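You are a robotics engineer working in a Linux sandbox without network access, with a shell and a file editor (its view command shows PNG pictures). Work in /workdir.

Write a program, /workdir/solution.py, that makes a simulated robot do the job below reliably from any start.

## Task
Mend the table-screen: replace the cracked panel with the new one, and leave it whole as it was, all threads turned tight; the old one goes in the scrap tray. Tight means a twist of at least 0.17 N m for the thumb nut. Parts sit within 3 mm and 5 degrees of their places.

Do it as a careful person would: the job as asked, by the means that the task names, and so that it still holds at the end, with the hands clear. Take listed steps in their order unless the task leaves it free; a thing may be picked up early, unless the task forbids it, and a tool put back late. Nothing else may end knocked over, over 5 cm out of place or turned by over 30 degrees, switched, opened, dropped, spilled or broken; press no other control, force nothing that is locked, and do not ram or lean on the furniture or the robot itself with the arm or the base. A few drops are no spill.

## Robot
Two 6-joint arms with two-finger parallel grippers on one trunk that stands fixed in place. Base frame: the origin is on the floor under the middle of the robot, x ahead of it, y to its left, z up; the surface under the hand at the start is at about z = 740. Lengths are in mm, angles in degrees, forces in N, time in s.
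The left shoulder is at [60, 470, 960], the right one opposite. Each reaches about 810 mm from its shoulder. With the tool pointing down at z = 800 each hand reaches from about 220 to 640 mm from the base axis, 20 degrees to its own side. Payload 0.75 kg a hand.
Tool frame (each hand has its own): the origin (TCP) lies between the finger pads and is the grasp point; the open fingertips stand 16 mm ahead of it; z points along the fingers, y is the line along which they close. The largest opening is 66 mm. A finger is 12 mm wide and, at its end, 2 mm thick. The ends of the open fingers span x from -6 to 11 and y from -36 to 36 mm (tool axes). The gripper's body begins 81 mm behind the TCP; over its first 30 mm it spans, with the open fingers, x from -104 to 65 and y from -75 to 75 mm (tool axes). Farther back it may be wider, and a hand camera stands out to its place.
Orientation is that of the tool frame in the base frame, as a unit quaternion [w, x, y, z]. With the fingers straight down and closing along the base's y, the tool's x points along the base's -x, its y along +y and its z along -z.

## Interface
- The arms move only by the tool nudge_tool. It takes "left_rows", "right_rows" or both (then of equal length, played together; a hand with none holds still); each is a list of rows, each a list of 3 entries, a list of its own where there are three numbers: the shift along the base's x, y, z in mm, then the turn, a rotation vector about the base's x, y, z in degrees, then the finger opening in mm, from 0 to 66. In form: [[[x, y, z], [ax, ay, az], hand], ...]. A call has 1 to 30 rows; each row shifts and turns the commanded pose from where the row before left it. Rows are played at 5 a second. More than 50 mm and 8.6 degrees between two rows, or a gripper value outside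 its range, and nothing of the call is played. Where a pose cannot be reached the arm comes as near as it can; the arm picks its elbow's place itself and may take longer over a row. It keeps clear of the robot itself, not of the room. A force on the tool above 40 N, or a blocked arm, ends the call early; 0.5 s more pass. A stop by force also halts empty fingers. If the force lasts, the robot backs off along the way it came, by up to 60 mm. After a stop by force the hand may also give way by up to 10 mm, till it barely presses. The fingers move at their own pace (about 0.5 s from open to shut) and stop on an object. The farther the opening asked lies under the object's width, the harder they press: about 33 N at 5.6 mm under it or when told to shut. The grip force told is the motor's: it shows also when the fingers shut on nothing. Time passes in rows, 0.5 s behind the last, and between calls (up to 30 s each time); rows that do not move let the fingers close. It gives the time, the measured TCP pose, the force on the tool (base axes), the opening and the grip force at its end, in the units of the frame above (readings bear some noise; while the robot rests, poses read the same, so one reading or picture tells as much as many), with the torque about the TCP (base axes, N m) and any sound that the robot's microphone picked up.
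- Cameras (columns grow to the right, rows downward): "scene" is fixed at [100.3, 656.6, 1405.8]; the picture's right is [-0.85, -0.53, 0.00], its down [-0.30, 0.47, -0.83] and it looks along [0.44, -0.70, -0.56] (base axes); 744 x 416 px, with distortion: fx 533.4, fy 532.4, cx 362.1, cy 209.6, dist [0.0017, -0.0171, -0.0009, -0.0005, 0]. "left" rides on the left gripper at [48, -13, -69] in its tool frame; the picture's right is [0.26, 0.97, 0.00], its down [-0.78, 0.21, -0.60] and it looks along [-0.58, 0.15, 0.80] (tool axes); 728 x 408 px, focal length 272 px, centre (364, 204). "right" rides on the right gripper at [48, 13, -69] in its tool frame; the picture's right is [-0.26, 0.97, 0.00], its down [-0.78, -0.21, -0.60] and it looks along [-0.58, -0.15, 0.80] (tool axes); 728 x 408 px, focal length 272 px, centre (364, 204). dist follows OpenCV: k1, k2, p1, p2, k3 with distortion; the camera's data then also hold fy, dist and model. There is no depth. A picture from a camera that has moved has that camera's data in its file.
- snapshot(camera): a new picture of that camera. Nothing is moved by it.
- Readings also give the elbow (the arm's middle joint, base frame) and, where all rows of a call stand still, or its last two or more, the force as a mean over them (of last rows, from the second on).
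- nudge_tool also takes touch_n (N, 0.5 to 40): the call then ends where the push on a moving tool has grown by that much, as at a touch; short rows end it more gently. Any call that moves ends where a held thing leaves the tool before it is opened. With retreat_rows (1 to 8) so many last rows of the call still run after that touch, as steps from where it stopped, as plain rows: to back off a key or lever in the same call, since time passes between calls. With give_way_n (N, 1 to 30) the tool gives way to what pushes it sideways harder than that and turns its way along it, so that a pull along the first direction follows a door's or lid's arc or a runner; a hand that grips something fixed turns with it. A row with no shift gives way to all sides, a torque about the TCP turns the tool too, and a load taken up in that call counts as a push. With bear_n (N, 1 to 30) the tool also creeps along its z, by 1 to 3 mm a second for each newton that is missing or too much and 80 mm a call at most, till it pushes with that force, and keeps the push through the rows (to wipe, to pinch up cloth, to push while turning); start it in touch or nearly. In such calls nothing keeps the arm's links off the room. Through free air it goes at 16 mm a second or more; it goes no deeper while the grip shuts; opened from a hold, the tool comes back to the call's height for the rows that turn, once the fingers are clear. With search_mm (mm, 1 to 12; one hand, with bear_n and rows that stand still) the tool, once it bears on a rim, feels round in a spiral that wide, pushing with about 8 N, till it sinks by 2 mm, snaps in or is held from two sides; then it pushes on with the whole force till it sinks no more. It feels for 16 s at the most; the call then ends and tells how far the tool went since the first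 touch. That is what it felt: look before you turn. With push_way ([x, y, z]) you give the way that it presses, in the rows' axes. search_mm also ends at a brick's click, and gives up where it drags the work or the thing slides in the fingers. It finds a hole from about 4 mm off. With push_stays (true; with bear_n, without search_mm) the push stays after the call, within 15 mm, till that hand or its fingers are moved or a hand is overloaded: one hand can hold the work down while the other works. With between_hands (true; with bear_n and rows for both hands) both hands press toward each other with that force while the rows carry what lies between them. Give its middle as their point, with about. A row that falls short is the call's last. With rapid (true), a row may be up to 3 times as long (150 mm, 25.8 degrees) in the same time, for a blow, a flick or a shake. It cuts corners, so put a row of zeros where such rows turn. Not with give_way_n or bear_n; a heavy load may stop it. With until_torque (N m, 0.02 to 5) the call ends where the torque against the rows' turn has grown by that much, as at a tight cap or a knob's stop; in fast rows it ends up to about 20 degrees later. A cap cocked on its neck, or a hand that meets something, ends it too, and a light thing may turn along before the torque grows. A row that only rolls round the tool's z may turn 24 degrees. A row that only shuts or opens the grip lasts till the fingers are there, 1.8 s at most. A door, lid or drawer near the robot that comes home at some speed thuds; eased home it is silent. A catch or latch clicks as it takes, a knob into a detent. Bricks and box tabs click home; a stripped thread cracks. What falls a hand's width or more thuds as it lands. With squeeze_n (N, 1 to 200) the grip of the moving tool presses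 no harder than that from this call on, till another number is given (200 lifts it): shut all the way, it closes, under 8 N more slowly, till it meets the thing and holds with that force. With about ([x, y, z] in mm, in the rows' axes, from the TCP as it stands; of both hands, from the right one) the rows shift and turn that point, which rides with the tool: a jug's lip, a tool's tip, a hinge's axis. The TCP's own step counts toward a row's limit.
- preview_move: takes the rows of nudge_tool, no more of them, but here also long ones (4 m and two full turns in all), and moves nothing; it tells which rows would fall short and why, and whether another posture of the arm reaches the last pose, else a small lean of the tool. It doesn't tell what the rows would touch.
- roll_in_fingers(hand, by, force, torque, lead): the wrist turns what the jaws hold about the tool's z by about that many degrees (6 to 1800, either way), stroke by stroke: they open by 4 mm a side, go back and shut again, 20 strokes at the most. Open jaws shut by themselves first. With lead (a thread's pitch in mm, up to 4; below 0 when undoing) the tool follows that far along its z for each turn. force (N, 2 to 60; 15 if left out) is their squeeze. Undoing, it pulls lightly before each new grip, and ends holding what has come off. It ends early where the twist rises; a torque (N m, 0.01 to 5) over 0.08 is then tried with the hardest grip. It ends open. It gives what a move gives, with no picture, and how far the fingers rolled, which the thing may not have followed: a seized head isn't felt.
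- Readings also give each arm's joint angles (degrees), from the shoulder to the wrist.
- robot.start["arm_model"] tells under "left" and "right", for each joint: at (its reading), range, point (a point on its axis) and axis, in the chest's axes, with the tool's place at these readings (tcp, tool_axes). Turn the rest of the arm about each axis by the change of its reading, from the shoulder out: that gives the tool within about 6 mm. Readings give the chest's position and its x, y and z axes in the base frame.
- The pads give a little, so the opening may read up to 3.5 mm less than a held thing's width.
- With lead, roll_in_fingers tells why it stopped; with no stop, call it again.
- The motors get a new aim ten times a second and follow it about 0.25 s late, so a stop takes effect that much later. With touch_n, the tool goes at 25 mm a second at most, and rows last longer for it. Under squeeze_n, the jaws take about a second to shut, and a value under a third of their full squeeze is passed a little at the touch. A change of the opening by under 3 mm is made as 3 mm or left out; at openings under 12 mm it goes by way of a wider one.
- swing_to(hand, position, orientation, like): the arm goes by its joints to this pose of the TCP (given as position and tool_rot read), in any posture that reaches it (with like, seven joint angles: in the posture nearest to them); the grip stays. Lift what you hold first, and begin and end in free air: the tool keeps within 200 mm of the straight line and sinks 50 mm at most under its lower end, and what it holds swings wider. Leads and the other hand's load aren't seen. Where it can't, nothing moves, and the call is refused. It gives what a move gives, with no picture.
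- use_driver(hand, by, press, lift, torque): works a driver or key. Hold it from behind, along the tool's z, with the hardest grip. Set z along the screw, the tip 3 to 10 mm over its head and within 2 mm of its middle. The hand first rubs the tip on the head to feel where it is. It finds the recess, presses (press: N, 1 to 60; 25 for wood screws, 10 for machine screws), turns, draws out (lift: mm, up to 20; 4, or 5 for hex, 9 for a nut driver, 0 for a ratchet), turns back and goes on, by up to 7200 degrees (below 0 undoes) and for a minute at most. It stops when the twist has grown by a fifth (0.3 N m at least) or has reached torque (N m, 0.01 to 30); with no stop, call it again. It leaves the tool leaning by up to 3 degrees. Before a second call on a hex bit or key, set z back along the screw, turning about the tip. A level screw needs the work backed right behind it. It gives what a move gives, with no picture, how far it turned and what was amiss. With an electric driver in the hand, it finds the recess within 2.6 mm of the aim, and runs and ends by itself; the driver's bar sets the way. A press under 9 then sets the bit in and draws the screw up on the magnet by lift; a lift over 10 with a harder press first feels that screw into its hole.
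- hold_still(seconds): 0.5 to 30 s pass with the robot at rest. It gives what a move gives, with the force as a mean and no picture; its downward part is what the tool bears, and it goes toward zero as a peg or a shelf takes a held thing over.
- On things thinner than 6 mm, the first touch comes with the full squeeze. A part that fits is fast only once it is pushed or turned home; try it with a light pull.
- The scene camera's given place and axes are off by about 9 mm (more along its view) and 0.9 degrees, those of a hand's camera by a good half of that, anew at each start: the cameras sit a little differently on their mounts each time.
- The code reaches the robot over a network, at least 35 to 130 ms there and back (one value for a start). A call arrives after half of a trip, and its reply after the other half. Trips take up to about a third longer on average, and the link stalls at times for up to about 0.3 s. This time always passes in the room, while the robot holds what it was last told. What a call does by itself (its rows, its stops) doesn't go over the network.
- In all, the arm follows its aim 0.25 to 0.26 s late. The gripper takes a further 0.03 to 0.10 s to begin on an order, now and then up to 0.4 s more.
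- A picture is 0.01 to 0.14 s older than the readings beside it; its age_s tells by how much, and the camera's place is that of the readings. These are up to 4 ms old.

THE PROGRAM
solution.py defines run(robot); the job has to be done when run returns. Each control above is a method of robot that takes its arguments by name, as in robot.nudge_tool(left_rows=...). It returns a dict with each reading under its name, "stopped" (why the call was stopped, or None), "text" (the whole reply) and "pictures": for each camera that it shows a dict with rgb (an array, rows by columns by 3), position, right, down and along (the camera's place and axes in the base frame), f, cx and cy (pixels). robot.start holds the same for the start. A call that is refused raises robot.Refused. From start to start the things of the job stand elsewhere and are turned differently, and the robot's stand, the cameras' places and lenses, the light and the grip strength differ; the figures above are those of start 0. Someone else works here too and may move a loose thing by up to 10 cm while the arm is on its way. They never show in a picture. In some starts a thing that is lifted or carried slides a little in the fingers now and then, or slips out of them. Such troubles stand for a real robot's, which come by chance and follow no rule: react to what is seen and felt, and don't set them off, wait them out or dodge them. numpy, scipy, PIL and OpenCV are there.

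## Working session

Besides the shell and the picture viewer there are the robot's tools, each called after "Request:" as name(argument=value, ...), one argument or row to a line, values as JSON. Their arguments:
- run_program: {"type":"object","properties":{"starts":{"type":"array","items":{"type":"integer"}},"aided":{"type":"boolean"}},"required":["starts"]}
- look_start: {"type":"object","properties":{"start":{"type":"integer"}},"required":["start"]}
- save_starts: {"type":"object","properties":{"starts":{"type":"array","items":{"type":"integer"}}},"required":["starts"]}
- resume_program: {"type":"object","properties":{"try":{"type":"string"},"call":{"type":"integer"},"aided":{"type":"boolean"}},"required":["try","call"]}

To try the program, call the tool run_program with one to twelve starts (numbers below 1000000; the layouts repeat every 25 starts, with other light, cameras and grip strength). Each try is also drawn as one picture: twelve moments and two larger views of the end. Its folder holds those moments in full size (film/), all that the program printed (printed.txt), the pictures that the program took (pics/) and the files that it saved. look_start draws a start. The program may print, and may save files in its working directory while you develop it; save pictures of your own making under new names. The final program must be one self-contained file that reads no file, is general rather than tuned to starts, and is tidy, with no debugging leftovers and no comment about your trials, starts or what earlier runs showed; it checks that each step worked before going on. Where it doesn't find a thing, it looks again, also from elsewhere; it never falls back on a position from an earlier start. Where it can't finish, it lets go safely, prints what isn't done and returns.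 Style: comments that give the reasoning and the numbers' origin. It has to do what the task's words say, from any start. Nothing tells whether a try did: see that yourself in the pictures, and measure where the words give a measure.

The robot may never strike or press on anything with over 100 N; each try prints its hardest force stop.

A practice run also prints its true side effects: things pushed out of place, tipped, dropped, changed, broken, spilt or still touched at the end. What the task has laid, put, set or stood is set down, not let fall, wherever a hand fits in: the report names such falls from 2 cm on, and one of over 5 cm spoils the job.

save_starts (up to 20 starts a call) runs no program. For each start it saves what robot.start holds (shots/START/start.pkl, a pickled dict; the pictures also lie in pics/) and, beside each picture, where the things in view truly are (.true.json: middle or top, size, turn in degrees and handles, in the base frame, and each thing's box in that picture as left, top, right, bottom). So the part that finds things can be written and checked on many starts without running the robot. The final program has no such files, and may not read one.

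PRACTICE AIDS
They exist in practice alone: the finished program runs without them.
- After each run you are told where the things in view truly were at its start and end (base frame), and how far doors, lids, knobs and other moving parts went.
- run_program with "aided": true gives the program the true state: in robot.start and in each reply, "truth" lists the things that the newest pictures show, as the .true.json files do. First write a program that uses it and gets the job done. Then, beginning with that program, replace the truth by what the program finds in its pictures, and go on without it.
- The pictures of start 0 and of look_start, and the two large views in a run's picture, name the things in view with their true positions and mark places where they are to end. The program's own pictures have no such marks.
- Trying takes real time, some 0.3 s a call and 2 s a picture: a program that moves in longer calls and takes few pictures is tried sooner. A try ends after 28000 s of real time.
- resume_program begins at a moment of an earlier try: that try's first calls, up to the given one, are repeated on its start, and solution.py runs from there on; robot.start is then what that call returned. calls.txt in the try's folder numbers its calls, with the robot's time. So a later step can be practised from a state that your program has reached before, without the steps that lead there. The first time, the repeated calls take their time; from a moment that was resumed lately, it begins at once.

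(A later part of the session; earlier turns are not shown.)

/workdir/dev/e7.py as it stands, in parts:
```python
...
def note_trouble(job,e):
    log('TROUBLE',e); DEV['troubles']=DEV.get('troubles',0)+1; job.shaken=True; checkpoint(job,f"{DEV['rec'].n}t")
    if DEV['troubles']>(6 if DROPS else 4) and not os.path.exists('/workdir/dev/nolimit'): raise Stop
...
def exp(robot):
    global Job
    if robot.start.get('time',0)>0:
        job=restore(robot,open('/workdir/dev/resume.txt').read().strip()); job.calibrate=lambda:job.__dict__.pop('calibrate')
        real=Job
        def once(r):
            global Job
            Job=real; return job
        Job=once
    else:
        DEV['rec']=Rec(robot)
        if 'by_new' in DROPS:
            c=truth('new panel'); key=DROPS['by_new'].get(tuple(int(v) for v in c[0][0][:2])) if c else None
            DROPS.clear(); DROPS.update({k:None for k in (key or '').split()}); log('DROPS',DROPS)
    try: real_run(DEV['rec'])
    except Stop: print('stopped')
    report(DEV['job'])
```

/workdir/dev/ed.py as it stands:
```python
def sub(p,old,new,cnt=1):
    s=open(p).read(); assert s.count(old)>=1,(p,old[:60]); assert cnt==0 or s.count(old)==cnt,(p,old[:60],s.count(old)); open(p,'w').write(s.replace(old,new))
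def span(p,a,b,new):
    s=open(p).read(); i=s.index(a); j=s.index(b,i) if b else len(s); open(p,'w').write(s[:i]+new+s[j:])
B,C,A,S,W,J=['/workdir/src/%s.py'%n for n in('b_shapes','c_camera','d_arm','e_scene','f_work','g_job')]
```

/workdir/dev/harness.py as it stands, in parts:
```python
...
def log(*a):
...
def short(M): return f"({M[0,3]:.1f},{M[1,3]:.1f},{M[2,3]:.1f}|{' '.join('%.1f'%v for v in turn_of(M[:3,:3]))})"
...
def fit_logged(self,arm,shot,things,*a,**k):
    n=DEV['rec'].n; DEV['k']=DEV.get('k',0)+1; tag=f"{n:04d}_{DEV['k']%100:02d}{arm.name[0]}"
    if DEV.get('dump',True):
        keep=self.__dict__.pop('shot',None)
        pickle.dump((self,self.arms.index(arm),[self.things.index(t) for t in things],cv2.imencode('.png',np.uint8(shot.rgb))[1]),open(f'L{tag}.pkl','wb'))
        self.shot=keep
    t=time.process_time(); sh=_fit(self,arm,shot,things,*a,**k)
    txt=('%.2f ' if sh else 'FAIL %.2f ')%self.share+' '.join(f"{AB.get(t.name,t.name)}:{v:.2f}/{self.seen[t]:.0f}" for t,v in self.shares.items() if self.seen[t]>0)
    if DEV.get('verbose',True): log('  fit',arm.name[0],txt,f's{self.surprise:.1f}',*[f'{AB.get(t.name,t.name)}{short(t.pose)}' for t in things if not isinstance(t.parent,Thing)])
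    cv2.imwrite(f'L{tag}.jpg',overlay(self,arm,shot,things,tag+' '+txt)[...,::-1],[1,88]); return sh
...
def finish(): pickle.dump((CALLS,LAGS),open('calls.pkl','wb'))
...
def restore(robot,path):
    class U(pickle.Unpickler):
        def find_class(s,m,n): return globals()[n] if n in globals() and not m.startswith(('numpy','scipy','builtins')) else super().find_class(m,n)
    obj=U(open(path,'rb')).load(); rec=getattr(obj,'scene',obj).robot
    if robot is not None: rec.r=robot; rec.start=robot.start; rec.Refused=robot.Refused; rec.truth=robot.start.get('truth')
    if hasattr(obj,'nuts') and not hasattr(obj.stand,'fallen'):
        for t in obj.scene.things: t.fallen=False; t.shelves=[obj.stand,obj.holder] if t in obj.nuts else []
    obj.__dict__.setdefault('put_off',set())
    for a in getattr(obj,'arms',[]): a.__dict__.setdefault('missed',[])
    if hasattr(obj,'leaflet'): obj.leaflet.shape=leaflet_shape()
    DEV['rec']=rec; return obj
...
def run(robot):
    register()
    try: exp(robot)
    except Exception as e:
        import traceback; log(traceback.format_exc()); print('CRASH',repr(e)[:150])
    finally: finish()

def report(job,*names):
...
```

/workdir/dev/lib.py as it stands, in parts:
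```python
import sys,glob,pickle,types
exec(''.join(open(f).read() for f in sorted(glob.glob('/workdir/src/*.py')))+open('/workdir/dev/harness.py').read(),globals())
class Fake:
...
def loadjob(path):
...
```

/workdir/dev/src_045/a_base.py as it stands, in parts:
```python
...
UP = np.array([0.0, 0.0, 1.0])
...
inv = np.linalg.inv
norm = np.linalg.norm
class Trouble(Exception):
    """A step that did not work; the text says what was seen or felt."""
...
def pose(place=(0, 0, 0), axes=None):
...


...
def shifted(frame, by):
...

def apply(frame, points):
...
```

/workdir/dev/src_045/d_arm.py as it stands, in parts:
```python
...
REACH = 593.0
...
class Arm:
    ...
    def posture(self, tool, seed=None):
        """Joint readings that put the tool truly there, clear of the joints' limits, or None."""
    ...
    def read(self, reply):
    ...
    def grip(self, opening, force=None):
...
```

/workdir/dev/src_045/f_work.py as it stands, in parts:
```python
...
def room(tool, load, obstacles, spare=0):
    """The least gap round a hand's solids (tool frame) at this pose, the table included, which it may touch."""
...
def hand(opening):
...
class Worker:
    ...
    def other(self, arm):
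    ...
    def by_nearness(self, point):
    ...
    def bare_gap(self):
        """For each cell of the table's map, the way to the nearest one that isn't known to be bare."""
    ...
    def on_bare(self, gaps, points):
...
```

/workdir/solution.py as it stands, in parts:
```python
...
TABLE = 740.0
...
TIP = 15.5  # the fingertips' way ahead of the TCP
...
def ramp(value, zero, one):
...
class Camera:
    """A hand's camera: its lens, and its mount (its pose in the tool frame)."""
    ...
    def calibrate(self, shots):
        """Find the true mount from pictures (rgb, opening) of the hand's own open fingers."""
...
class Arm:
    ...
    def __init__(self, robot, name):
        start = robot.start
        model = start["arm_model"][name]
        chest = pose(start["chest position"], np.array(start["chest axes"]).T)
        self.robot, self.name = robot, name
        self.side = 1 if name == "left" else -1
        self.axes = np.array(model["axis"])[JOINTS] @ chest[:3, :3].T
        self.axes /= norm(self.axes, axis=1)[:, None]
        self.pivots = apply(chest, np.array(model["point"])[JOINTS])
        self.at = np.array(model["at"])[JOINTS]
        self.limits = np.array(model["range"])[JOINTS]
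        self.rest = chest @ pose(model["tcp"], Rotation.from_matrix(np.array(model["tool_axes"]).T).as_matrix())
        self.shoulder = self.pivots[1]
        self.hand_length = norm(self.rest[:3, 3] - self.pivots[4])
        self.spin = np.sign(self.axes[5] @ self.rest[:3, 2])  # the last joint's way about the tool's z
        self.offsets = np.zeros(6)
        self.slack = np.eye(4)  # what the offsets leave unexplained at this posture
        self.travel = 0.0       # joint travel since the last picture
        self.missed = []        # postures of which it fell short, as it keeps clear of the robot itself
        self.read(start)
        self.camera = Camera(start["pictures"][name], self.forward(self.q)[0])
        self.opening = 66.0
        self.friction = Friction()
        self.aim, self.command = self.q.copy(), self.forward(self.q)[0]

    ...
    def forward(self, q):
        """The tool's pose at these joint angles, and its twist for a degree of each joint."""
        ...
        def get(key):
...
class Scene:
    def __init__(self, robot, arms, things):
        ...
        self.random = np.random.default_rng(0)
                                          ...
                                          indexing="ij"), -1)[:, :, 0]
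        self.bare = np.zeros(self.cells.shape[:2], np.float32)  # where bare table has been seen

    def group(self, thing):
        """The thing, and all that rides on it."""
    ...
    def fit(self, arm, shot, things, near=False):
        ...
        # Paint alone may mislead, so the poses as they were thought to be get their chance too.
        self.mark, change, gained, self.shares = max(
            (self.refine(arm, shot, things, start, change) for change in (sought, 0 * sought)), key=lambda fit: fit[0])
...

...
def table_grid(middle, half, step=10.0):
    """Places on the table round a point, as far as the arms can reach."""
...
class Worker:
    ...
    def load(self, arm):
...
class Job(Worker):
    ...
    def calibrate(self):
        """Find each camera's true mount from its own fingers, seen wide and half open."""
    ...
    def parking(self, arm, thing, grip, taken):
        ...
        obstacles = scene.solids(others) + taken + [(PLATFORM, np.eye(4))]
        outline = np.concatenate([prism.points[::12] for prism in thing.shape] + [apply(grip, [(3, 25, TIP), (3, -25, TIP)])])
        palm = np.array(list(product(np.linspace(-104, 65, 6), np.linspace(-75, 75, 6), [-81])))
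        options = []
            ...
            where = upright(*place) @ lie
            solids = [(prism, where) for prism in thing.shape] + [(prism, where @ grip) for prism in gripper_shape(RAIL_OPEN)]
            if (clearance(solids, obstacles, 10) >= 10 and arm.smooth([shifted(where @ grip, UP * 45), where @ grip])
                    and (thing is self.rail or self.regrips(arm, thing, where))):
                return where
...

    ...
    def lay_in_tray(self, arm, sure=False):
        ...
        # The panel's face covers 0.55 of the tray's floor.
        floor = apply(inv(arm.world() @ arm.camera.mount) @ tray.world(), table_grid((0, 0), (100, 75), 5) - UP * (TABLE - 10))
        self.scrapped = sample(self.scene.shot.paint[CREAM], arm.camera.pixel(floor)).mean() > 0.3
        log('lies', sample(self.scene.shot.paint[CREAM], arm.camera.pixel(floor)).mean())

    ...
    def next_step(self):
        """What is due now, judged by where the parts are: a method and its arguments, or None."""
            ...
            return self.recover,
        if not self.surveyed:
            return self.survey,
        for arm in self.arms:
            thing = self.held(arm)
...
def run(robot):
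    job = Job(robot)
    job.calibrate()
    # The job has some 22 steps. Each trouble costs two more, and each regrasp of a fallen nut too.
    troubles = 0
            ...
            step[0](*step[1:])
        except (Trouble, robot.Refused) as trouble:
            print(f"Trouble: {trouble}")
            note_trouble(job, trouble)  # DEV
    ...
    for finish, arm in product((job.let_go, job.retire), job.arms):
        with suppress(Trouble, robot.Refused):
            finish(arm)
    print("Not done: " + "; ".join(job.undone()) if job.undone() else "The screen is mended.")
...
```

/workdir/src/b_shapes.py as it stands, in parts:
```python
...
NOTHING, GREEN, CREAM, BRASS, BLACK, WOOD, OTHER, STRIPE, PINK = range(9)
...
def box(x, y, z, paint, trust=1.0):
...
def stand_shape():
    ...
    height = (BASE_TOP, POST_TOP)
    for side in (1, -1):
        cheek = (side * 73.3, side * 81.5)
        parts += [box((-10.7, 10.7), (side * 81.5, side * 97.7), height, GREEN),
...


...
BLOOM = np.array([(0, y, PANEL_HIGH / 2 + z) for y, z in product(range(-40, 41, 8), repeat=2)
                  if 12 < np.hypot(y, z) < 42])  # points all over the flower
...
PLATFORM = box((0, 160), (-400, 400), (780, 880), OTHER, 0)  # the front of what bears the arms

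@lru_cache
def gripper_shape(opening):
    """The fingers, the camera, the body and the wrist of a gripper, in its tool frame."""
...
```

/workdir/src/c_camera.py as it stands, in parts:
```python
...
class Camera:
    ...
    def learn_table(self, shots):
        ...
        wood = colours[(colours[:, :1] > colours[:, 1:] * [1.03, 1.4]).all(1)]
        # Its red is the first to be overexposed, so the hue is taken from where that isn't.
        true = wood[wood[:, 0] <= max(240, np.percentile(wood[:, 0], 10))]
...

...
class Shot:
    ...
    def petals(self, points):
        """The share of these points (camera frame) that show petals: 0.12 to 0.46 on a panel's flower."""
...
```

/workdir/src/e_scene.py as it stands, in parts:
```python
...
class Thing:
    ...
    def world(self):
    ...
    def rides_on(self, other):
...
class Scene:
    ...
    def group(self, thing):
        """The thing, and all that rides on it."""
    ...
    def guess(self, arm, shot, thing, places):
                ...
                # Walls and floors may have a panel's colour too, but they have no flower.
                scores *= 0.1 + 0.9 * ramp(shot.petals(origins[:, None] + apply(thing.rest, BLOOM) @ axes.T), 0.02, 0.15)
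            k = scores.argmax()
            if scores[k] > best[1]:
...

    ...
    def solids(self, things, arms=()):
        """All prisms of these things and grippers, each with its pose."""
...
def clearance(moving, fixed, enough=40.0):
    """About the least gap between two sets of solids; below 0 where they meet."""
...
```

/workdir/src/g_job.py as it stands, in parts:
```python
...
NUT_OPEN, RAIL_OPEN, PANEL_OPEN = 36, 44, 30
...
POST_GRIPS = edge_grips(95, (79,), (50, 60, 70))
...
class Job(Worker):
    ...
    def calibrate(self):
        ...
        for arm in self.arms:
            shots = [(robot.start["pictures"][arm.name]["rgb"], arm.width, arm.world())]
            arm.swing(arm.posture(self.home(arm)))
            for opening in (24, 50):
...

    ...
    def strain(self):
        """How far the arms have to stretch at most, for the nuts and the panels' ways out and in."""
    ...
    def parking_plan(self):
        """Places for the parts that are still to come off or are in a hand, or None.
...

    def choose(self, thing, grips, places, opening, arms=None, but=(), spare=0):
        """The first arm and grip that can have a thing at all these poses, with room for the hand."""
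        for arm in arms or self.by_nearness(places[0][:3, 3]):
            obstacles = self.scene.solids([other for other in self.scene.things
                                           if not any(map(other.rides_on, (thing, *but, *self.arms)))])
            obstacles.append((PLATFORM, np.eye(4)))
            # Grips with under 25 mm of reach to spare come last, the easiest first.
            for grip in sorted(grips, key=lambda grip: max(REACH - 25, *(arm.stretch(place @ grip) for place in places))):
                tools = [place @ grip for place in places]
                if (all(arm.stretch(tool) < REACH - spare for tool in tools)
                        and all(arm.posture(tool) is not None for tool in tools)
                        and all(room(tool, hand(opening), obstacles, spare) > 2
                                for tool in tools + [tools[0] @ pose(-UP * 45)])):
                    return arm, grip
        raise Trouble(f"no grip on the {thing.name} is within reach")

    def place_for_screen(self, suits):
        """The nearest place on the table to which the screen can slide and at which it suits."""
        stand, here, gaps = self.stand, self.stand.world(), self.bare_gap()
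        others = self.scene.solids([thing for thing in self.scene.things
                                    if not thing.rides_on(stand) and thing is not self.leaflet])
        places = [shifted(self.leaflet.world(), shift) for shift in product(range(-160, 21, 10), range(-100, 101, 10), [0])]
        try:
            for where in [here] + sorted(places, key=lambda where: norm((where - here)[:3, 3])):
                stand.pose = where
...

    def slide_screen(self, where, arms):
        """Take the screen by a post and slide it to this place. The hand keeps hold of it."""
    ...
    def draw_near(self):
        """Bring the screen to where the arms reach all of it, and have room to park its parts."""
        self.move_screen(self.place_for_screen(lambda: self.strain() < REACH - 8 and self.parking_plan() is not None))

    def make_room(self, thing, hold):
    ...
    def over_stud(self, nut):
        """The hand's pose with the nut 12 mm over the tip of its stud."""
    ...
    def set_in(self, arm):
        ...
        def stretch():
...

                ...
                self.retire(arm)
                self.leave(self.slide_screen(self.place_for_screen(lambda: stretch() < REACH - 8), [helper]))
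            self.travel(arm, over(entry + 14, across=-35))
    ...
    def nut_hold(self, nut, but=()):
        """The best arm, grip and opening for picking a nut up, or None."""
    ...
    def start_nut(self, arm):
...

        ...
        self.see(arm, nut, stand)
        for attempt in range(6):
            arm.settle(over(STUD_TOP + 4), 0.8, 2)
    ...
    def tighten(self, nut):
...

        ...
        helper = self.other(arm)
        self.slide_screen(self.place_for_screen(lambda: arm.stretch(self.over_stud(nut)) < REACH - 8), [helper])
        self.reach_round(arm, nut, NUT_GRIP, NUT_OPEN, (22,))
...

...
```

```bash
cd /workdir; cat > /tmp/e.py <<'E'
exec(open('/workdir/dev/ed.py').read())
span(J,"    def choose(self","    def place_for_screen",'''    def choose(self, thing, grips, places, opening, arms=None, but=(), spare=0):
        """The first arm that can have a thing at all these poses with room for the hand, and its best grip."""
        obstacles = self.scene.solids([other for other in self.scene.things
                                       if not any(map(other.rides_on, (thing, *but, *self.arms)))])
        obstacles.append((PLATFORM, np.eye(4)))
        for arm in arms or self.by_nearness(places[0][:3, 3]):
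            # A grip is the worse, the less it has of 25 mm of reach to spare and of 18 mm round the
            # gripper's body, which no camera watches. Of equal ones the first is taken.
            costs = [max(REACH - 25, *(arm.stretch(place @ grip) for place in places)) for grip in grips]
            best, least = None, np.inf
            for k in np.argsort(costs, kind="stable"):
                tools = [place @ grips[k] for place in places]
                passed = tools + [tools[0] @ pose(-UP * 45)]
                if (costs[k] < least and all(arm.stretch(tool) < REACH - spare for tool in tools)
                        and all(arm.posture(tool) is not None for tool in tools)
                        and all(room(tool, hand(opening), obstacles, spare) > 2 for tool in passed)):
                    gap = clearance([(prism, tool) for prism in GRIPPER_BODY for tool in passed], obstacles, 18)
                    if costs[k] + 2.5 * (18 - gap) < least:
                        best, least = grips[k], costs[k] + 2.5 * (18 - gap)
            if best is not None:
                return arm, best
        raise Trouble(f"no grip on the {thing.name} is within reach")

''')
span(B,"@lru_cache\ndef gripper_shape","    for side in (1, -1):\n        inner",'''GRIPPER_BODY = [box((-104, 65), (-75, 75), (-111, -81), OTHER, 0),  # with its wrist and its camera
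                box((-104, 80), (-80, 80), (-150, -111), OTHER, 0),
                box((-50, 50), (-50, 50), (-240, -150), OTHER, 0),
                box((30, 75), (-40, 40), (-81, -58), OTHER, 0)]


@lru_cache
def gripper_shape(opening):
    """A gripper with its fingers so far open, in its tool frame."""
    parts = list(GRIPPER_BODY)
''')
E
python3 /tmp/e.py; grep -n "STEP\|TROUBLE\|slid\|park at" runs/045_start120/log.txt | head -60; grep -n "STEP\|TROUBLE\|slid\|park at" runs/045_start111/log.txt | head -70
```

```text
3:[12 12s] STEP survey
12:[28 88s] STEP unscrew left thumb nut
33:[82 204s] STEP park left
34:[82 204s] park at (330.0,50.0,740.0|0.0 0.0 180.0)
36:[85 218s] TROUBLE test drop
39:[85 218s] STEP recover
42:[91 226s] STEP fetch_nut left thumb nut
58:[109 303s] STEP park left
59:[109 303s] park at (320.0,-30.0,740.0|0.0 0.0 -90.0)
63:[119 338s] STEP unscrew right thumb nut
84:[186 473s] STEP park right
85:[186 473s] park at (330.0,-90.0,740.0|0.0 0.0 90.0)
89:[196 501s] STEP lift_rail
94:[208 529s] STEP park right
95:[208 529s] park at (270.0,20.0,740.0|0.0 0.0 0.0)
99:[218 550s] STEP pull_old
104:[231 586s] STEP lay_in_tray right
111:[244 621s] STEP fetch new panel
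115:[253 649s] STEP set_in left
133:[279 716s] STEP fetch rail
137:[290 752s] STEP set_in left
155:[315 803s] STEP fetch_nut left thumb nut
161:[328 835s] STEP start_nut left
179:[365 910s] STEP fetch_nut right thumb nut
185:[379 941s] STEP start_nut right
188:[382 947s] TROUBLE the right thumb nut or the screen isn't seen where it should be
191:[382 947s] STEP recover
194:[387 959s] STEP start_nut right
197:[391 969s] TROUBLE the right thumb nut or the screen isn't seen where it should be
200:[391 969s] STEP recover
203:[396 980s] STEP start_nut right
206:[400 989s] TROUBLE the right thumb nut or the screen isn't seen where it should be
209:[400 989s] STEP recover
212:[405 998s] STEP start_nut right
215:[409 1006s] TROUBLE the right thumb nut or the screen isn't seen where it should be
218:[409 1006s] STEP recover
221:[414 1016s] STEP start_nut right
224:[418 1025s] TROUBLE the right thumb nut or the screen isn't seen where it should be
227:[418 1025s] STEP recover
230:[423 1036s] STEP start_nut right
233:[427 1045s] TROUBLE the right thumb nut or the screen isn't seen where it should be
3:[12 11s] STEP survey
13:[34 107s] STEP draw_near
17:[44 169s] slid (360.3,123.8,740.6|0.2 -0.1 -1.8) to (351.7,127.4,740.0|-0.0 -0.0 0.2)
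19:[46 173s] slid (357.5,123.0,740.7|0.3 -0.2 -1.8) to (351.7,127.4,740.0|-0.0 -0.0 0.2)
21:[48 177s] slid (344.6,129.3,741.2|0.2 -0.4 -0.5) to (351.7,127.4,740.0|-0.0 -0.0 0.2)
23:[50 180s] slid (344.7,129.0,740.8|0.1 -0.4 -0.6) to (351.7,127.4,740.0|-0.0 -0.0 0.2)
26:[55 186s] STEP unscrew left thumb nut
47:[109 319s] STEP park left
48:[109 319s] park at (260.0,-70.0,740.0|0.0 0.0 0.0)
52:[118 357s] STEP unscrew right thumb nut
73:[171 471s] STEP park left
74:[171 471s] park at (340.0,420.0,740.0|0.0 0.0 90.0)
78:[182 496s] STEP lift_rail
83:[192 524s] STEP park left
84:[192 524s] park at (290.0,460.0,740.0|0.0 0.0 0.0)
85:[194 533s] TROUBLE the left arm was stopped in row 21 (left hand): the held thing left the tool; the commanded pose is now the measured one
88:[194 533s] STEP recover
92:[202 552s] STEP pull_old
97:[215 589s] STEP lay_in_tray right
104:[232 642s] STEP fetch new panel
108:[244 675s] STEP set_in left
126:[271 754s] STEP fetch rail
130:[280 787s] STEP set_in left
148:[309 853s] STEP fetch_nut left thumb nut
154:[320 885s] STEP start_nut left
170:[349 946s] STEP fetch_nut right thumb nut
176:[359 970s] STEP start_nut left
194:[399 1054s] STEP tighten left thumb nut
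217:[494 1192s] STEP tighten right thumb nut
218:[494 1192s] TROUBLE there is no place where the arms reach all of the screen
221:[494 1192s] STEP recover
224:[501 1207s] STEP tighten right thumb nut
225:[501 1207s] TROUBLE there is no place where the arms reach all of the screen
228:[501 1207s] STEP recover
231:[507 1214s] STEP tighten right thumb nut
232:[507 1214s] TROUBLE there is no place where the arms reach all of the screen
235:[507 1214s] STEP recover
238:[513 1220s] STEP tighten right thumb nut
239:[513 1220s] TROUBLE there is no place where the arms reach all of the screen
```

```bash
cd /workdir; cat > /tmp/t.py <<'E'
exec(open('/workdir/dev/lib.py').read())
job=loadjob('/workdir/runs/045_start120/ck_315.pkl')
for nut in job.nuts:
    arm,grip,o=job.nut_hold(nut); tool=nut.world()@grip
    print(arm.name,o,short(tool),clearance([(p,tool) for p in GRIPPER_BODY],job.scene.solids(job.scene.group(job.stand)),40))
job=loadjob('/workdir/runs/045_start111/ck_494.pkl')
for t in job.scene.things: print(t.name,short(t.world()))
print([ (a.name,a.shoulder,[round(a.stretch(job.over_stud(n))) for n in job.nuts]) for a in job.arms])
sc=job.scene; im=np.zeros((550,1500,3),np.uint8)
im[:]=cv2.resize(np.uint8(sc.bare*120),None,fx=10,fy=10,interpolation=0)[...,None]
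P=lambda p:np.int32(np.c_[p[:,1]+705,p[:,0]-145])
for p,f in sc.solids([t for t in sc.things if t is not job.leaflet]): cv2.polylines(im,[cv2.convexHull(P(apply(f,p.corners)))],True,(0,255,255))
for a in job.arms: cv2.circle(im,tuple(P(a.shoulder[None])[0]),500,(0,0,255))
cv2.imwrite('/tmp/g.png',im[::-1,::-1])
E
OMP_NUM_THREADS=1 python3 /tmp/t.py; sed -n 194,217p runs/045_start111/log.txt | cut -c1-200
```

```text
left 44 (320.2,-33.9,759.0|-127.3 127.3 0.0) 24.401909740128104
right 44 (331.5,-89.0,759.0|180.0 0.0 0.0) 16.46943754811859
screen (337.9,119.7,740.1|-0.0 -0.0 3.8)
rail (338.1,118.9,879.9|-0.3 -0.6 3.6)
left thumb nut (332.4,207.8,892.1|-0.1 -0.0 3.8)
right thumb nut (343.8,31.9,894.4|-0.0 -0.0 3.8)
cracked panel (406.1,-14.4,747.0|74.8 65.5 -74.8)
new panel (338.4,119.5,760.0|-0.2 -0.2 3.8)
holder (395.2,318.3,747.9|0.0 -0.0 95.7)
scrap tray (396.7,-87.3,739.8|-0.0 -0.0 -6.9)
leaflet (441.7,147.4,740.0|-0.0 -0.0 0.2)
[('left', array([ 60. , 470. , 960.1]), [417, 550]), ('right', array([  60. , -470. ,  960.1]), [751, 603])]
[399 1054s] STEP tighten left thumb nut
[402 1066s]   fit r 0.97 screen:1.00/66 rail:0.93/58 nutL:0.96/8 nutR:0.98/16 new:1.00/26 s1.8 screen(337.2,121.6,740.4|0.2 -0.3 3.0)
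[406 1080s]   fit r 0.96 screen:0.64/4 rail:1.00/8 nutR:0.95/20 s2.1 screen(337.6,122.3,740.6|0.4 -0.4 3.7)
[412 1091s]   fit l 0.97 screen:0.99/35 rail:0.96/49 nutL:0.93/36 new:1.00/37 s1.4 screen(-18.7,-1.0,135.1|97.8 97.2 45.8)
[417 1099s]   fit l 0.86 screen:0.58/20 rail:0.89/28 nutL:0.95/38 new:1.00/12 s0.7 screen(-18.8,-0.9,134.8|97.8 97.1 45.8)
[418 1102s] stroke 0 154.65 (336.7,120.2,740.4|0.3 -0.2 3.8)
[423 1113s]   fit l 0.87 screen:0.53/20 rail:0.96/27 nutL:0.95/37 new:1.00/13 s1.0 screen(-18.6,-1.6,134.9|97.4 97.4 45.6)
[424 1116s] stroke 1 153.81 (336.0,120.4,740.5|0.3 -0.2 3.4)
[429 1126s]   fit l 0.87 screen:0.50/20 rail:0.96/26 nutL:0.95/38 new:1.00/13 s0.9 screen(-18.8,-1.8,134.7|97.5 97.4 45.6)
[429 1126s] stroke 2 153.00 (335.9,120.1,740.6|0.3 -0.3 3.5)
[460 1157s]   fit l 0.87 screen:0.51/20 rail:0.93/29 nutL:0.97/37 new:1.00/13 s1.0 screen(-18.6,-2.0,134.9|97.7 97.1 45.7)
[479 1176s] twist -0.109 q7 -5.2 w 22.3 [([329.0, 205.0, 899.0], 55.0, 0), ([340.0, 30.0, 902.0], -87.0, 0)]
[480 1177s] twist -0.170 q7 -14.3 w 22.3 [([329.0, 205.0, 899.0], 47.0, 0), ([340.0, 30.0, 902.0], -87.0, 0)]
[481 1177s] twist -0.180 q7 -20.8 w 22.1 [([329.0, 205.0, 899.0], 42.0, 0), ([340.0, 30.0, 902.0], -87.0, 0)]
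[482 1178s] twist -0.239 q7 -26.7 w 22.1 [([329.0, 205.0, 899.0], 38.0, 0), ([340.0, 30.0, 902.0], -87.0, 0)]
[483 1179s] twist -0.329 q7 -30.3 w 22.1 [([329.0, 205.0, 899.0], 36.0, 0), ([340.0, 30.0, 902.0], -87.0, 0)]
[484 1180s] twist -0.240 q7 -32.2 w 22.1 [([329.0, 205.0, 899.0], 35.0, 0), ([340.0, 30.0, 902.0], -87.0, 0)]
[485 1181s] twist -0.341 q7 -34.5 w 22.1 [([329.0, 205.0, 899.0], 34.0, 0), ([340.0, 30.0, 902.0], -87.0, 0)]
[486 1182s] twist -0.378 q7 -35.7 w 22.1 [([329.0, 205.0, 899.0], 33.0, 0), ([340.0, 30.0, 902.0], -87.0, 0)]
[489 1183s]   fit l 0.82 screen:0.79/19 rail:0.96/23 nutL:0.78/37 nutR:0.34/4 s2.9 screen(-19.0,-0.5,134.7|97.6 97.1 45.7)
[489 1183s] tight at 152.01640817089958
[494 1192s]   fit r 0.91 screen:0.68/3 rail:1.00/8 nutR:0.86/22 s1.6 screen(337.9,119.7,740.1|-0.0 -0.0 3.8)
[494 1192s] CHECKPOINT 494
[494 1192s] STEP tighten right thumb nut
```

View /tmp/g.png

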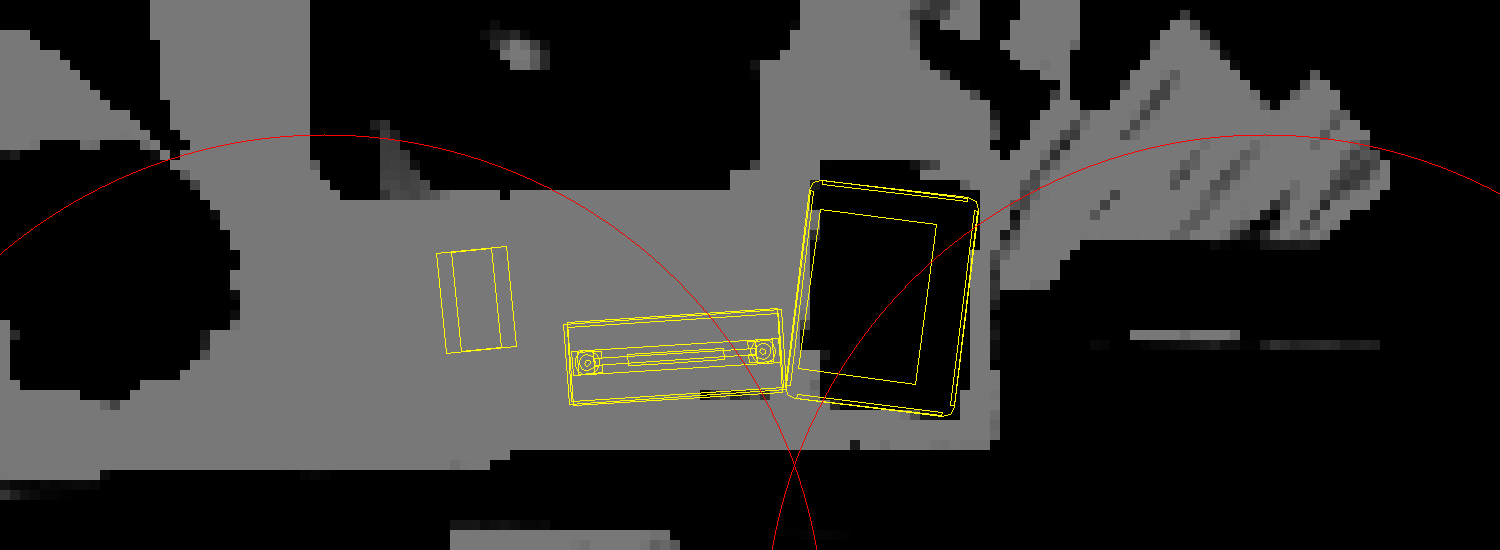

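```bash
cd /workdir; cat > /tmp/e.py <<'E'
exec(open('/workdir/dev/ed.py').read())
span(J,"    def place_for_screen","    def slide_screen",'''    def place_for_screen(self, stretch, suits=lambda: True):
        """The nearest place to which the screen can slide, where an arm's stretch is in reach and it suits.

        It is to have 8 mm to spare in reach, at the table's edge and beside other things, or else 3.
        """
        stand, here, gaps = self.stand, self.stand.world(), self.bare_gap()
        others = self.scene.solids([thing for thing in self.scene.things
                                    if not thing.rides_on(stand) and thing is not self.leaflet])
        places = [shifted(self.leaflet.world(), (x, y, 0)) for x in range(-170, 21, 10) for y in range(-100, 101, 5)]
        places.sort(key=lambda where: norm((where - here)[:3, 3]))
        now = clearance([(stand.shape[2], here)], others)

        def free(where, spare):
            way = (where - here)[:3, 3]
            return self.on_bare(gaps, apply(where, [(-30, 0, 0)]))[0] > spare and all(
                clearance([(stand.shape[2], shifted(where, -part * way))], others, spare)
                > min(spare - 2, now - 2 if part else spare) for part in (0, 0.25, 0.5, 0.75))

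        try:
            for spare, where in product((8, 3), [here] + places):
                stand.pose = where
                if stretch() < REACH - spare and (where is here or free(where, spare)) and suits():
                    return where
        finally:
            stand.pose = here
        raise Trouble("there is no place where the arms reach all of the screen")

''')
sub(J,"self.place_for_screen(lambda: self.strain() < REACH - 8 and self.parking_plan() is not None)","self.place_for_screen(self.strain, lambda: self.parking_plan() is not None)")
sub(J,'''            lambda: self.strain() < REACH - 8
            and clearance(''','''            self.strain, lambda: clearance(''')
sub(J,"self.place_for_screen(lambda: stretch() < REACH - 8)","self.place_for_screen(stretch)")
sub(J,"self.place_for_screen(lambda: arm.stretch(self.over_stud(nut)) < REACH - 8)","self.place_for_screen(lambda: arm.stretch(self.over_stud(nut)))")
E
python3 /tmp/e.py; cat > /tmp/t.py <<'E'
exec(open('/workdir/dev/lib.py').read())
job=loadjob('/workdir/runs/045_start111/ck_494.pkl')
arm,nut=job.arms[1],job.nuts[1]
t=time.time(); w=job.place_for_screen(lambda: arm.stretch(job.over_stud(nut))); print(short(w),time.time()-t)
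own=[g for g in POST_GRIPS if g[1,3]>0]; a,g=job.choose(job.stand,own,[job.stand.world(),w],RAIL_OPEN,[job.arms[0]]); print(short(g))
job.stand.pose=w; print(arm.stretch(job.over_stud(nut)))
E
OMP_NUM_THREADS=1 python3 /tmp/t.py;  grep  "STEP\|TROUBLE\|slid\|park at\|DROP" runs/045_start104/log.txt | head -40; grep -h "park at" runs/04[45]*/log.txt | sed 's/.*park at//' | sort | awk -F'[(,]' '$2>400' 
```

```text
(291.7,122.4,740.0|-0.0 -0.0 0.2) 0.034383535385131836
(0.0,93.1,102.3|97.5 -97.5 45.5)
582.4870935206809
[0 0s] DROPS {'rail+': None}
[12 11s] STEP survey
[32 103s] STEP draw_near
[43 167s] slid (393.3,105.1,741.3|0.3 0.2 -2.6) to (381.0,109.5,740.0|0.0 0.0 -0.4)
[45 170s] slid (384.1,106.2,741.4|0.4 0.3 -2.3) to (381.0,109.5,740.0|0.0 0.0 -0.4)
[50 176s] STEP unscrew left thumb nut
[105 301s] STEP park left
[105 301s] park at (380.0,370.0,740.0|0.0 0.0 90.0)
[114 328s] STEP unscrew right thumb nut
[173 452s] STEP park left
[173 452s] park at (330.0,380.0,740.0|0.0 0.0 0.0)
[184 478s] STEP lift_rail
[193 502s] STEP park left
[193 502s] park at (490.0,100.0,740.0|0.0 0.0 0.0)
[204 526s] STEP pull_old
[218 566s] STEP lay_in_tray right
[233 606s] STEP fetch new panel
[244 639s] STEP set_in left
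[274 720s] STEP fetch rail
[286 758s] STEP set_in left
[287 765s] TEST DROP rail+ 0.45353070113051464 (410.5,101.9,970.1|0.2 0.5 0.4)
[289 767s] TROUBLE test drop
[289 767s] STEP recover
[299 791s] STEP fetch rail
[301 798s] TROUBLE no grip on the rail is within reach
[301 798s] STEP recover
[307 808s] STEP fetch rail
[309 814s] TROUBLE no grip on the rail is within reach
[309 814s] STEP recover
[315 824s] STEP fetch rail
[317 830s] TROUBLE no grip on the rail is within reach
[317 830s] STEP recover
[323 838s] STEP fetch rail
[325 844s] TROUBLE no grip on the rail is within reach
[325 844s] STEP recover
[331 852s] STEP fetch rail
[333 856s] TROUBLE no grip on the rail is within reach
[333 856s] STEP recover
[339 865s] STEP fetch rail
[341 872s] TROUBLE no grip on the rail is within reach
 (480.0,130.0,740.0|0.0 0.0 0.0)
 (490.0,100.0,740.0|0.0 0.0 0.0)
 (490.0,110.0,740.0|0.0 0.0 180.0)
```

```bash
cd /workdir; head -c 1500 runs/045_start104/calls.txt; ls runs/045_start104 | grep -v "^L\|^ck"; grep -n "log(\|DEV\|truth(" src/*.py | cut -c1-110; awk 'length>120{print FILENAME":"FNR": "length}' src/*.py
```

```text
1 1.6 s swing_to
2 3.1 s nudge_tool
3 3.1 s snapshot
4 4.2 s nudge_tool
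5 4.2 s snapshot
6 5.2 s nudge_tool
7 7.9 s swing_to
8 8.9 s nudge_tool
9 9.0 s snapshot
10 10.0 s nudge_tool
11 10.0 s snapshot
12 11.1 s nudge_tool
13 16.6 s nudge_tool
14 16.7 s snapshot
15 29.8 s nudge_tool
16 29.8 s snapshot
17 41.8 s nudge_tool
18 41.9 s snapshot
19 52.6 s nudge_tool
20 52.6 s snapshot
21 62.1 s nudge_tool
22 67.5 s nudge_tool
23 67.6 s snapshot
24 78.6 s nudge_tool
25 78.7 s snapshot
26 85.0 s nudge_tool
27 90.2 s nudge_tool
28 90.2 s snapshot
29 96.9 s nudge_tool
30 97.1 s snapshot
31 103.1 s nudge_tool
32 103.2 s snapshot
33 135.9 s nudge_tool
34 141.4 s nudge_tool
35 141.5 s snapshot
36 144.9 s nudge_tool
37 154.9 s nudge_tool
38 155.7 s nudge_tool
39 155.7 s snapshot
40 159.9 s nudge_tool
41 160.9 s nudge_tool
42 166.7 s nudge_tool
43 166.8 s snapshot
44 170.1 s nudge_tool
45 170.2 s snapshot
46 172.2 s nudge_tool
47 172.9 s nudge_tool
48 173.7 s nudge_tool
49 176.1 s nudge_tool
50 176.2 s snapshot
51 190.4 s nudge_tool
52 194.0 s nudge_tool
53 194.1 s snapshot
54 197.0 s nudge_tool
55 200.7 s nudge_tool
56 200.8 s snapshot
57 204.3 s nudge_tool
58 205.1 s nudge_tool
59 207.5 s nudge_tool
60 207.6 s snapshot
61 210.6 s nudge_tool
62 211.7 s nudge_tool
63 212.5 s nudge_tool
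64 212.6 s snapshot
65 218.0 s nudge_tool
66 218.8 s nudge_tool
67 219.8 s nudge_tool
68 223.5 s nudge_tool
69 223.6 s snapshot
70 225.8 s nudge_tool
71 227.0 s nudge_tool
72 228.6 s nudge_tool
73 232.3 s nudcalls.pkl
calls.txt
film
film.png
log.txt
pics
printed.txt
solution.py
src/c_camera.py:140:        red, light, blue = np.moveaxis(np.log(soft / camera.table), 2, 0)
src/e_scene.py:233:        DEV.setdefault('cands', {})[id(shares)] = share, {thing: weight[owner == k].sum() f
src/e_scene.py:247:        self.share, self.seen, self.surprise = DEV.pop('cands', {}).get(id(self.shares), (0
src/e_scene.py:357:            marks[-1] += 0.25 * np.clip(np.log(outer / inner), 0, 1.5) * (abs(facing) > 0.4
src/e_scene.py:359:        log('  lies', np.array(marks))
src/f_work.py:232:                    log('lie', marks.argmax(), np.sort(marks)[-4:], np.argsort(marks)[-4:], 
src/g_job.py:236:            log('slid', short(stand.world()), 'to', short(where))
src/g_job.py:330:        log('park at', short(where))
src/g_job.py:334:        log('touch at', short(thing.world()))
src/g_job.py:381:            log('loosen', press, short(self.stand.world()), arm.twist)
src/g_job.py:396:            log('stroke', count, '%.2f' % self.nut_height(nut), short(self.stand.pose))
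src/g_job.py:472:        log('laying', manner[:2], manner[3], [round(room(tool, hand(44), obstacles)) for tool
src/g_job.py:484:        log('foot', short(inv(tray.world()) @ panel.world()))
src/g_job.py:493:        log('lies', sample(self.scene.shot.paint[CREAM], arm.camera.pixel(floor)).mean())
src/g_job.py:578:            log('seen', self.miss(thing, seat), out)
src/g_job.py:628:        log('free', self.miss(thing, seat))
src/g_job.py:659:        log('grip', arm.name, opening, short(nut.world() @ grip), 'off', np.degrees(np.arccos
src/g_job.py:688:            log('hover', self.miss(nut, self.seats[nut]))
src/g_job.py:690:            log('settled', self.miss(nut, self.seats[nut]))
src/g_job.py:692:            log('lowered', self.miss(nut, self.seats[nut]))
src/g_job.py:696:            log('seen', self.miss(nut, self.seats[nut]))
src/g_job.py:711:            log('stroke', count, '%.2f' % self.nut_height(nut), short(self.stand.world()))
src/g_job.py:744:        log('tight at', self.nut_height(nut))
src/g_job.py:761:            if twist > 0.1: log('twist %.3f q7 %.1f w %.1f' % (arm.twist, arm.q[5], arm.width
src/g_job.py:888:            begin_step(job, step)  # DEV
src/g_job.py:892:            note_trouble(job, trouble)  # DEV
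src/e_scene.py:233: 165
src/e_scene.py:326: 121
src/g_job.py:297: 126
src/g_job.py:316: 126
src/g_job.py:491: 127
```

```bash
cd /workdir; cat > /tmp/e.py <<'E'
exec(open('/workdir/dev/ed.py').read())
p='/workdir/src/a_base.py'
s=open(p).read()
open(p,'w').write('''"""Mend the table-screen: nuts off, rail off, cracked panel out, new panel in, rail on, nuts tight.

The arms' readings are off by several degrees, while the panel has about 1 mm of play in its
grooves. So everything is steered by the hand cameras: the outlines of the known shapes are fitted
to each picture, and one Kalman filter turns the fits into the poses of the things and the errors
of the arms. Each step is chosen from where the parts are, so after a slip, or when someone has
moved a part, the program looks again and goes on from there.
"""
'''+s)
sub(S,'''                scores *= 0.1 + 0.9 * ramp(shot.petals(origins[:, None] + apply(thing.rest, BLOOM) @ axes.T), 0.02, 0.15)
''','''                flowers = origins[:, None] + apply(thing.rest, BLOOM) @ axes.T
                scores *= 0.1 + 0.9 * ramp(shot.petals(flowers), 0.02, 0.15)
''')
sub(S,"self.mark, change, gained, self.shares = max(","_, change, gained, self.shares = max(")
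sub(S,'''        self.bare = np.zeros(self.cells.shape[:2], np.float32)  # where bare table has been seen
''','''        self.bare = np.zeros(self.cells.shape[:2], np.float32)  # where bare table has been seen
        self.shot, self.shares = None, {}  # the last look, and how much of each thing's outline it showed
''')
sub(J,'''        outline = np.concatenate([prism.points[::12] for prism in thing.shape] + [apply(grip, [(3, 25, TIP), (3, -25, TIP)])])
''','''        fingertips = apply(grip, [(3, 25, TIP), (3, -25, TIP)])
        outline = np.concatenate([prism.points[::12] for prism in thing.shape] + [fingertips])
''')
sub(J,'''            solids = [(prism, where) for prism in thing.shape] + [(prism, where @ grip) for prism in gripper_shape(RAIL_OPEN)]
''','''            solids = [(prism, where) for prism in thing.shape]
            solids += [(prism, where @ grip) for prism in gripper_shape(RAIL_OPEN)]
''')
sub(J,'''        floor = apply(inv(arm.world() @ arm.camera.mount) @ tray.world(), table_grid((0, 0), (100, 75), 5) - UP * (TABLE - 10))
''','''        floor = table_grid((0, 0), (100, 75), 5) - UP * (TABLE - 10)
        floor = apply(inv(arm.world() @ arm.camera.mount) @ tray.world(), floor)
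''')
sub(A,'''        self.camera = Camera(start["pictures"][name], self.forward(self.q)[0])
''','''        self.camera = Camera(start["pictures"][name], self.world())
        self.first_shot = start["pictures"][name]["rgb"], self.width, self.world()
''')
sub(J,'''            shots = [(robot.start["pictures"][arm.name]["rgb"], arm.width, arm.world())]
''','''            shots = [arm.first_shot]
''')
sub(J,'''        if not self.surveyed:
            return self.survey,
''','''        if any(arm.camera.table is None for arm in self.arms):
            return self.calibrate,
        if not self.surveyed:
            return self.survey,
''')
sub(J,'''    job.calibrate()
''','')
sub(J,"        except (Trouble, robot.Refused) as trouble:\n","        except Exception as trouble:  # whatever it was, the job goes on or ends with the hands clear\n")
sub(J,"        with suppress(Trouble, robot.Refused):\n            finish(arm)","        with suppress(Exception):\n            finish(arm)")
sub(C,'''        # Its red is the first''','''        if len(wood) < 100:
            raise Trouble("the table isn't seen")
        # Its red is the first''')
sub('/workdir/dev/e7.py',"; job.calibrate=lambda:job.__dict__.pop('calibrate')","")
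sub('/workdir/dev/e7.py',"    log('TROUBLE',e);","    import traceback\n    if not isinstance(e,Trouble): log(traceback.format_exc())\n    log('TROUBLE',e);")
sub('/workdir/dev/harness.py',"    for a in getattr(obj,'arms',[]): a.__dict__.setdefault('missed',[])","    for a in getattr(obj,'arms',[]): a.__dict__.setdefault('missed',[])")
sub('/workdir/dev/harness.py',"    if DEV.get('dump',True):\n","    if DEV.get('dump',True):\n        for a_ in self.arms: a_.first_shot=None\n")
E
python3 /tmp/e.py
cat > dev/final.sh <<'E'
#!/bin/bash
# the tidy build: the sources without their development lines
cd /workdir; cat src/*.py | grep -v '^ *log(\|# DEV$\|: log(' > ${1:-solution.py}; python3 -m py_compile ${1:-solution.py}
grep -n 'DEV\|[^.]log(\|truth\|short(' ${1:-solution.py}; awk 'length>120{print "long",FNR}' ${1:-solution.py}; wc -l ${1:-solution.py}
E
chmod +x dev/final.sh; dev/final.sh; : > dev/drops.txt; python3 -m pyflakes solution.py 2>&1 | head; sed -n '/^def run/,$p' solution.py; grep -n "^# ---" -B3 solution.py | head -60
```

```text
2406 solution.py
python3.13: No module named pyflakes
def run(robot):
    job = Job(robot)
    # The job has some 22 steps. Each trouble costs two more, and each regrasp of a fallen nut too.
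    troubles = 0
    for _ in range(70):
        try:
            step = job.next_step()
            if step is None:
                break
            step[0](*step[1:])
        except Exception as trouble:  # whatever it was, the job goes on or ends with the hands clear
            print(f"Trouble: {trouble}")
            job.shaken, troubles = True, troubles + 1
            if troubles == 12:
                break
    for finish, arm in product((job.let_go, job.retire), job.arms):
        with suppress(Exception):
            finish(arm)
    print("Not done: " + "; ".join(job.undone()) if job.undone() else "The screen is mended.")
86-    return (angle + period / 2) % period - period / 2
87-
88-
89:# ---------------------------------------------------------------------------------------------
90-# Shapes. Each thing is a few convex prisms, sized from close pictures of it.
91:# ---------------------------------------------------------------------------------------------
--
269-    return parts
270-
271-
272:# ---------------------------------------------------------------------------------------------
273-# Pictures
274:# ---------------------------------------------------------------------------------------------
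--
524-        self.sign = np.where(other == GREEN, -1, 1)[keep]
525-
526-
527:# ---------------------------------------------------------------------------------------------
528-# Arms
529:# ---------------------------------------------------------------------------------------------
--
837-        start, by = self.aim.copy(), to - self.aim[5]
838-        count = max(1, int(np.ceil(abs(by) / 23)))
839-        self.send([start + [0, 0, 0, 0, 0, by * (k + 1) / count] for k in range(count)])
840:# ---------------------------------------------------------------------------------------------
841-# What is where: one Kalman filter over both arms' errors and the poses of all things
842:# ---------------------------------------------------------------------------------------------
--
1236-    return least
1237-
1238-
1239:# ---------------------------------------------------------------------------------------------
1240-# Looking, travelling, picking and placing
1241:# ---------------------------------------------------------------------------------------------
--
1521-        return map_coordinates(gaps, np.moveaxis(cell, -1, 0), order=1)
1522-
1523-
1524:# ---------------------------------------------------------------------------------------------
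1525-# The job
1526:# ---------------------------------------------------------------------------------------------
```

```bash
cd /workdir; printf '\n\n' >> src/d_arm.py; dev/final.sh; cat > /tmp/t.py <<'E'
import pickle,symtable,builtins,ast
src=open('/workdir/solution.py').read(); g={}; exec(src,g)
class F:
    start=pickle.load(open('/workdir/shots/213/start.pkl','rb')); Refused=Exception
print(g['Job'](F).next_step())
def walk(t):
    for s in t.get_symbols():
        if s.is_global() and s.is_referenced() and s.get_name() not in g and not hasattr(builtins,s.get_name()): print('undefined',s.get_name(),t.get_name())
        if t.get_type()=='function' and s.is_local() and s.is_assigned() and not s.is_referenced() and not s.get_name().startswith('_') and not any(s.get_name() in c.get_identifiers() for c in t.get_children()): print('unused',s.get_name(),t.get_name())
    for c in t.get_children(): walk(c)
walk(symtable.symtable(src,'s','exec'))
import re
for n in g:
    if not n.startswith('__') and len(re.findall(r'\b'+n+r'\b',src))<2: print('once',n)
for m in re.findall(r'    def (\w+)',src):
    if len(re.findall(r'\b'+m+r'\b',src))<2: print('once',m)
E
python3 /tmp/t.py; cp solution.py dev/final_046.py
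```

```text
2408 solution.py
(<bound method Job.calibrate of <Job object at 0x7fea5f280050>>,)
undefined tilt top
undefined yaw top
undefined side top
undefined y top
undefined z top
unused petal flower_shape
unused k genexpr
unused start roll
unused to_tool load
unused grip make_room
unused points parking
unused cost parking
unused down laying
unused lean laying
unused attempt start_nut
once run
```

```bash
cd /workdir; sed -i 's/for attempt in range(6):/for _ in range(6):/' src/g_job.py; dev/final.sh; cp solution.py dev/final_046.py
```

```text
2408 solution.py
```

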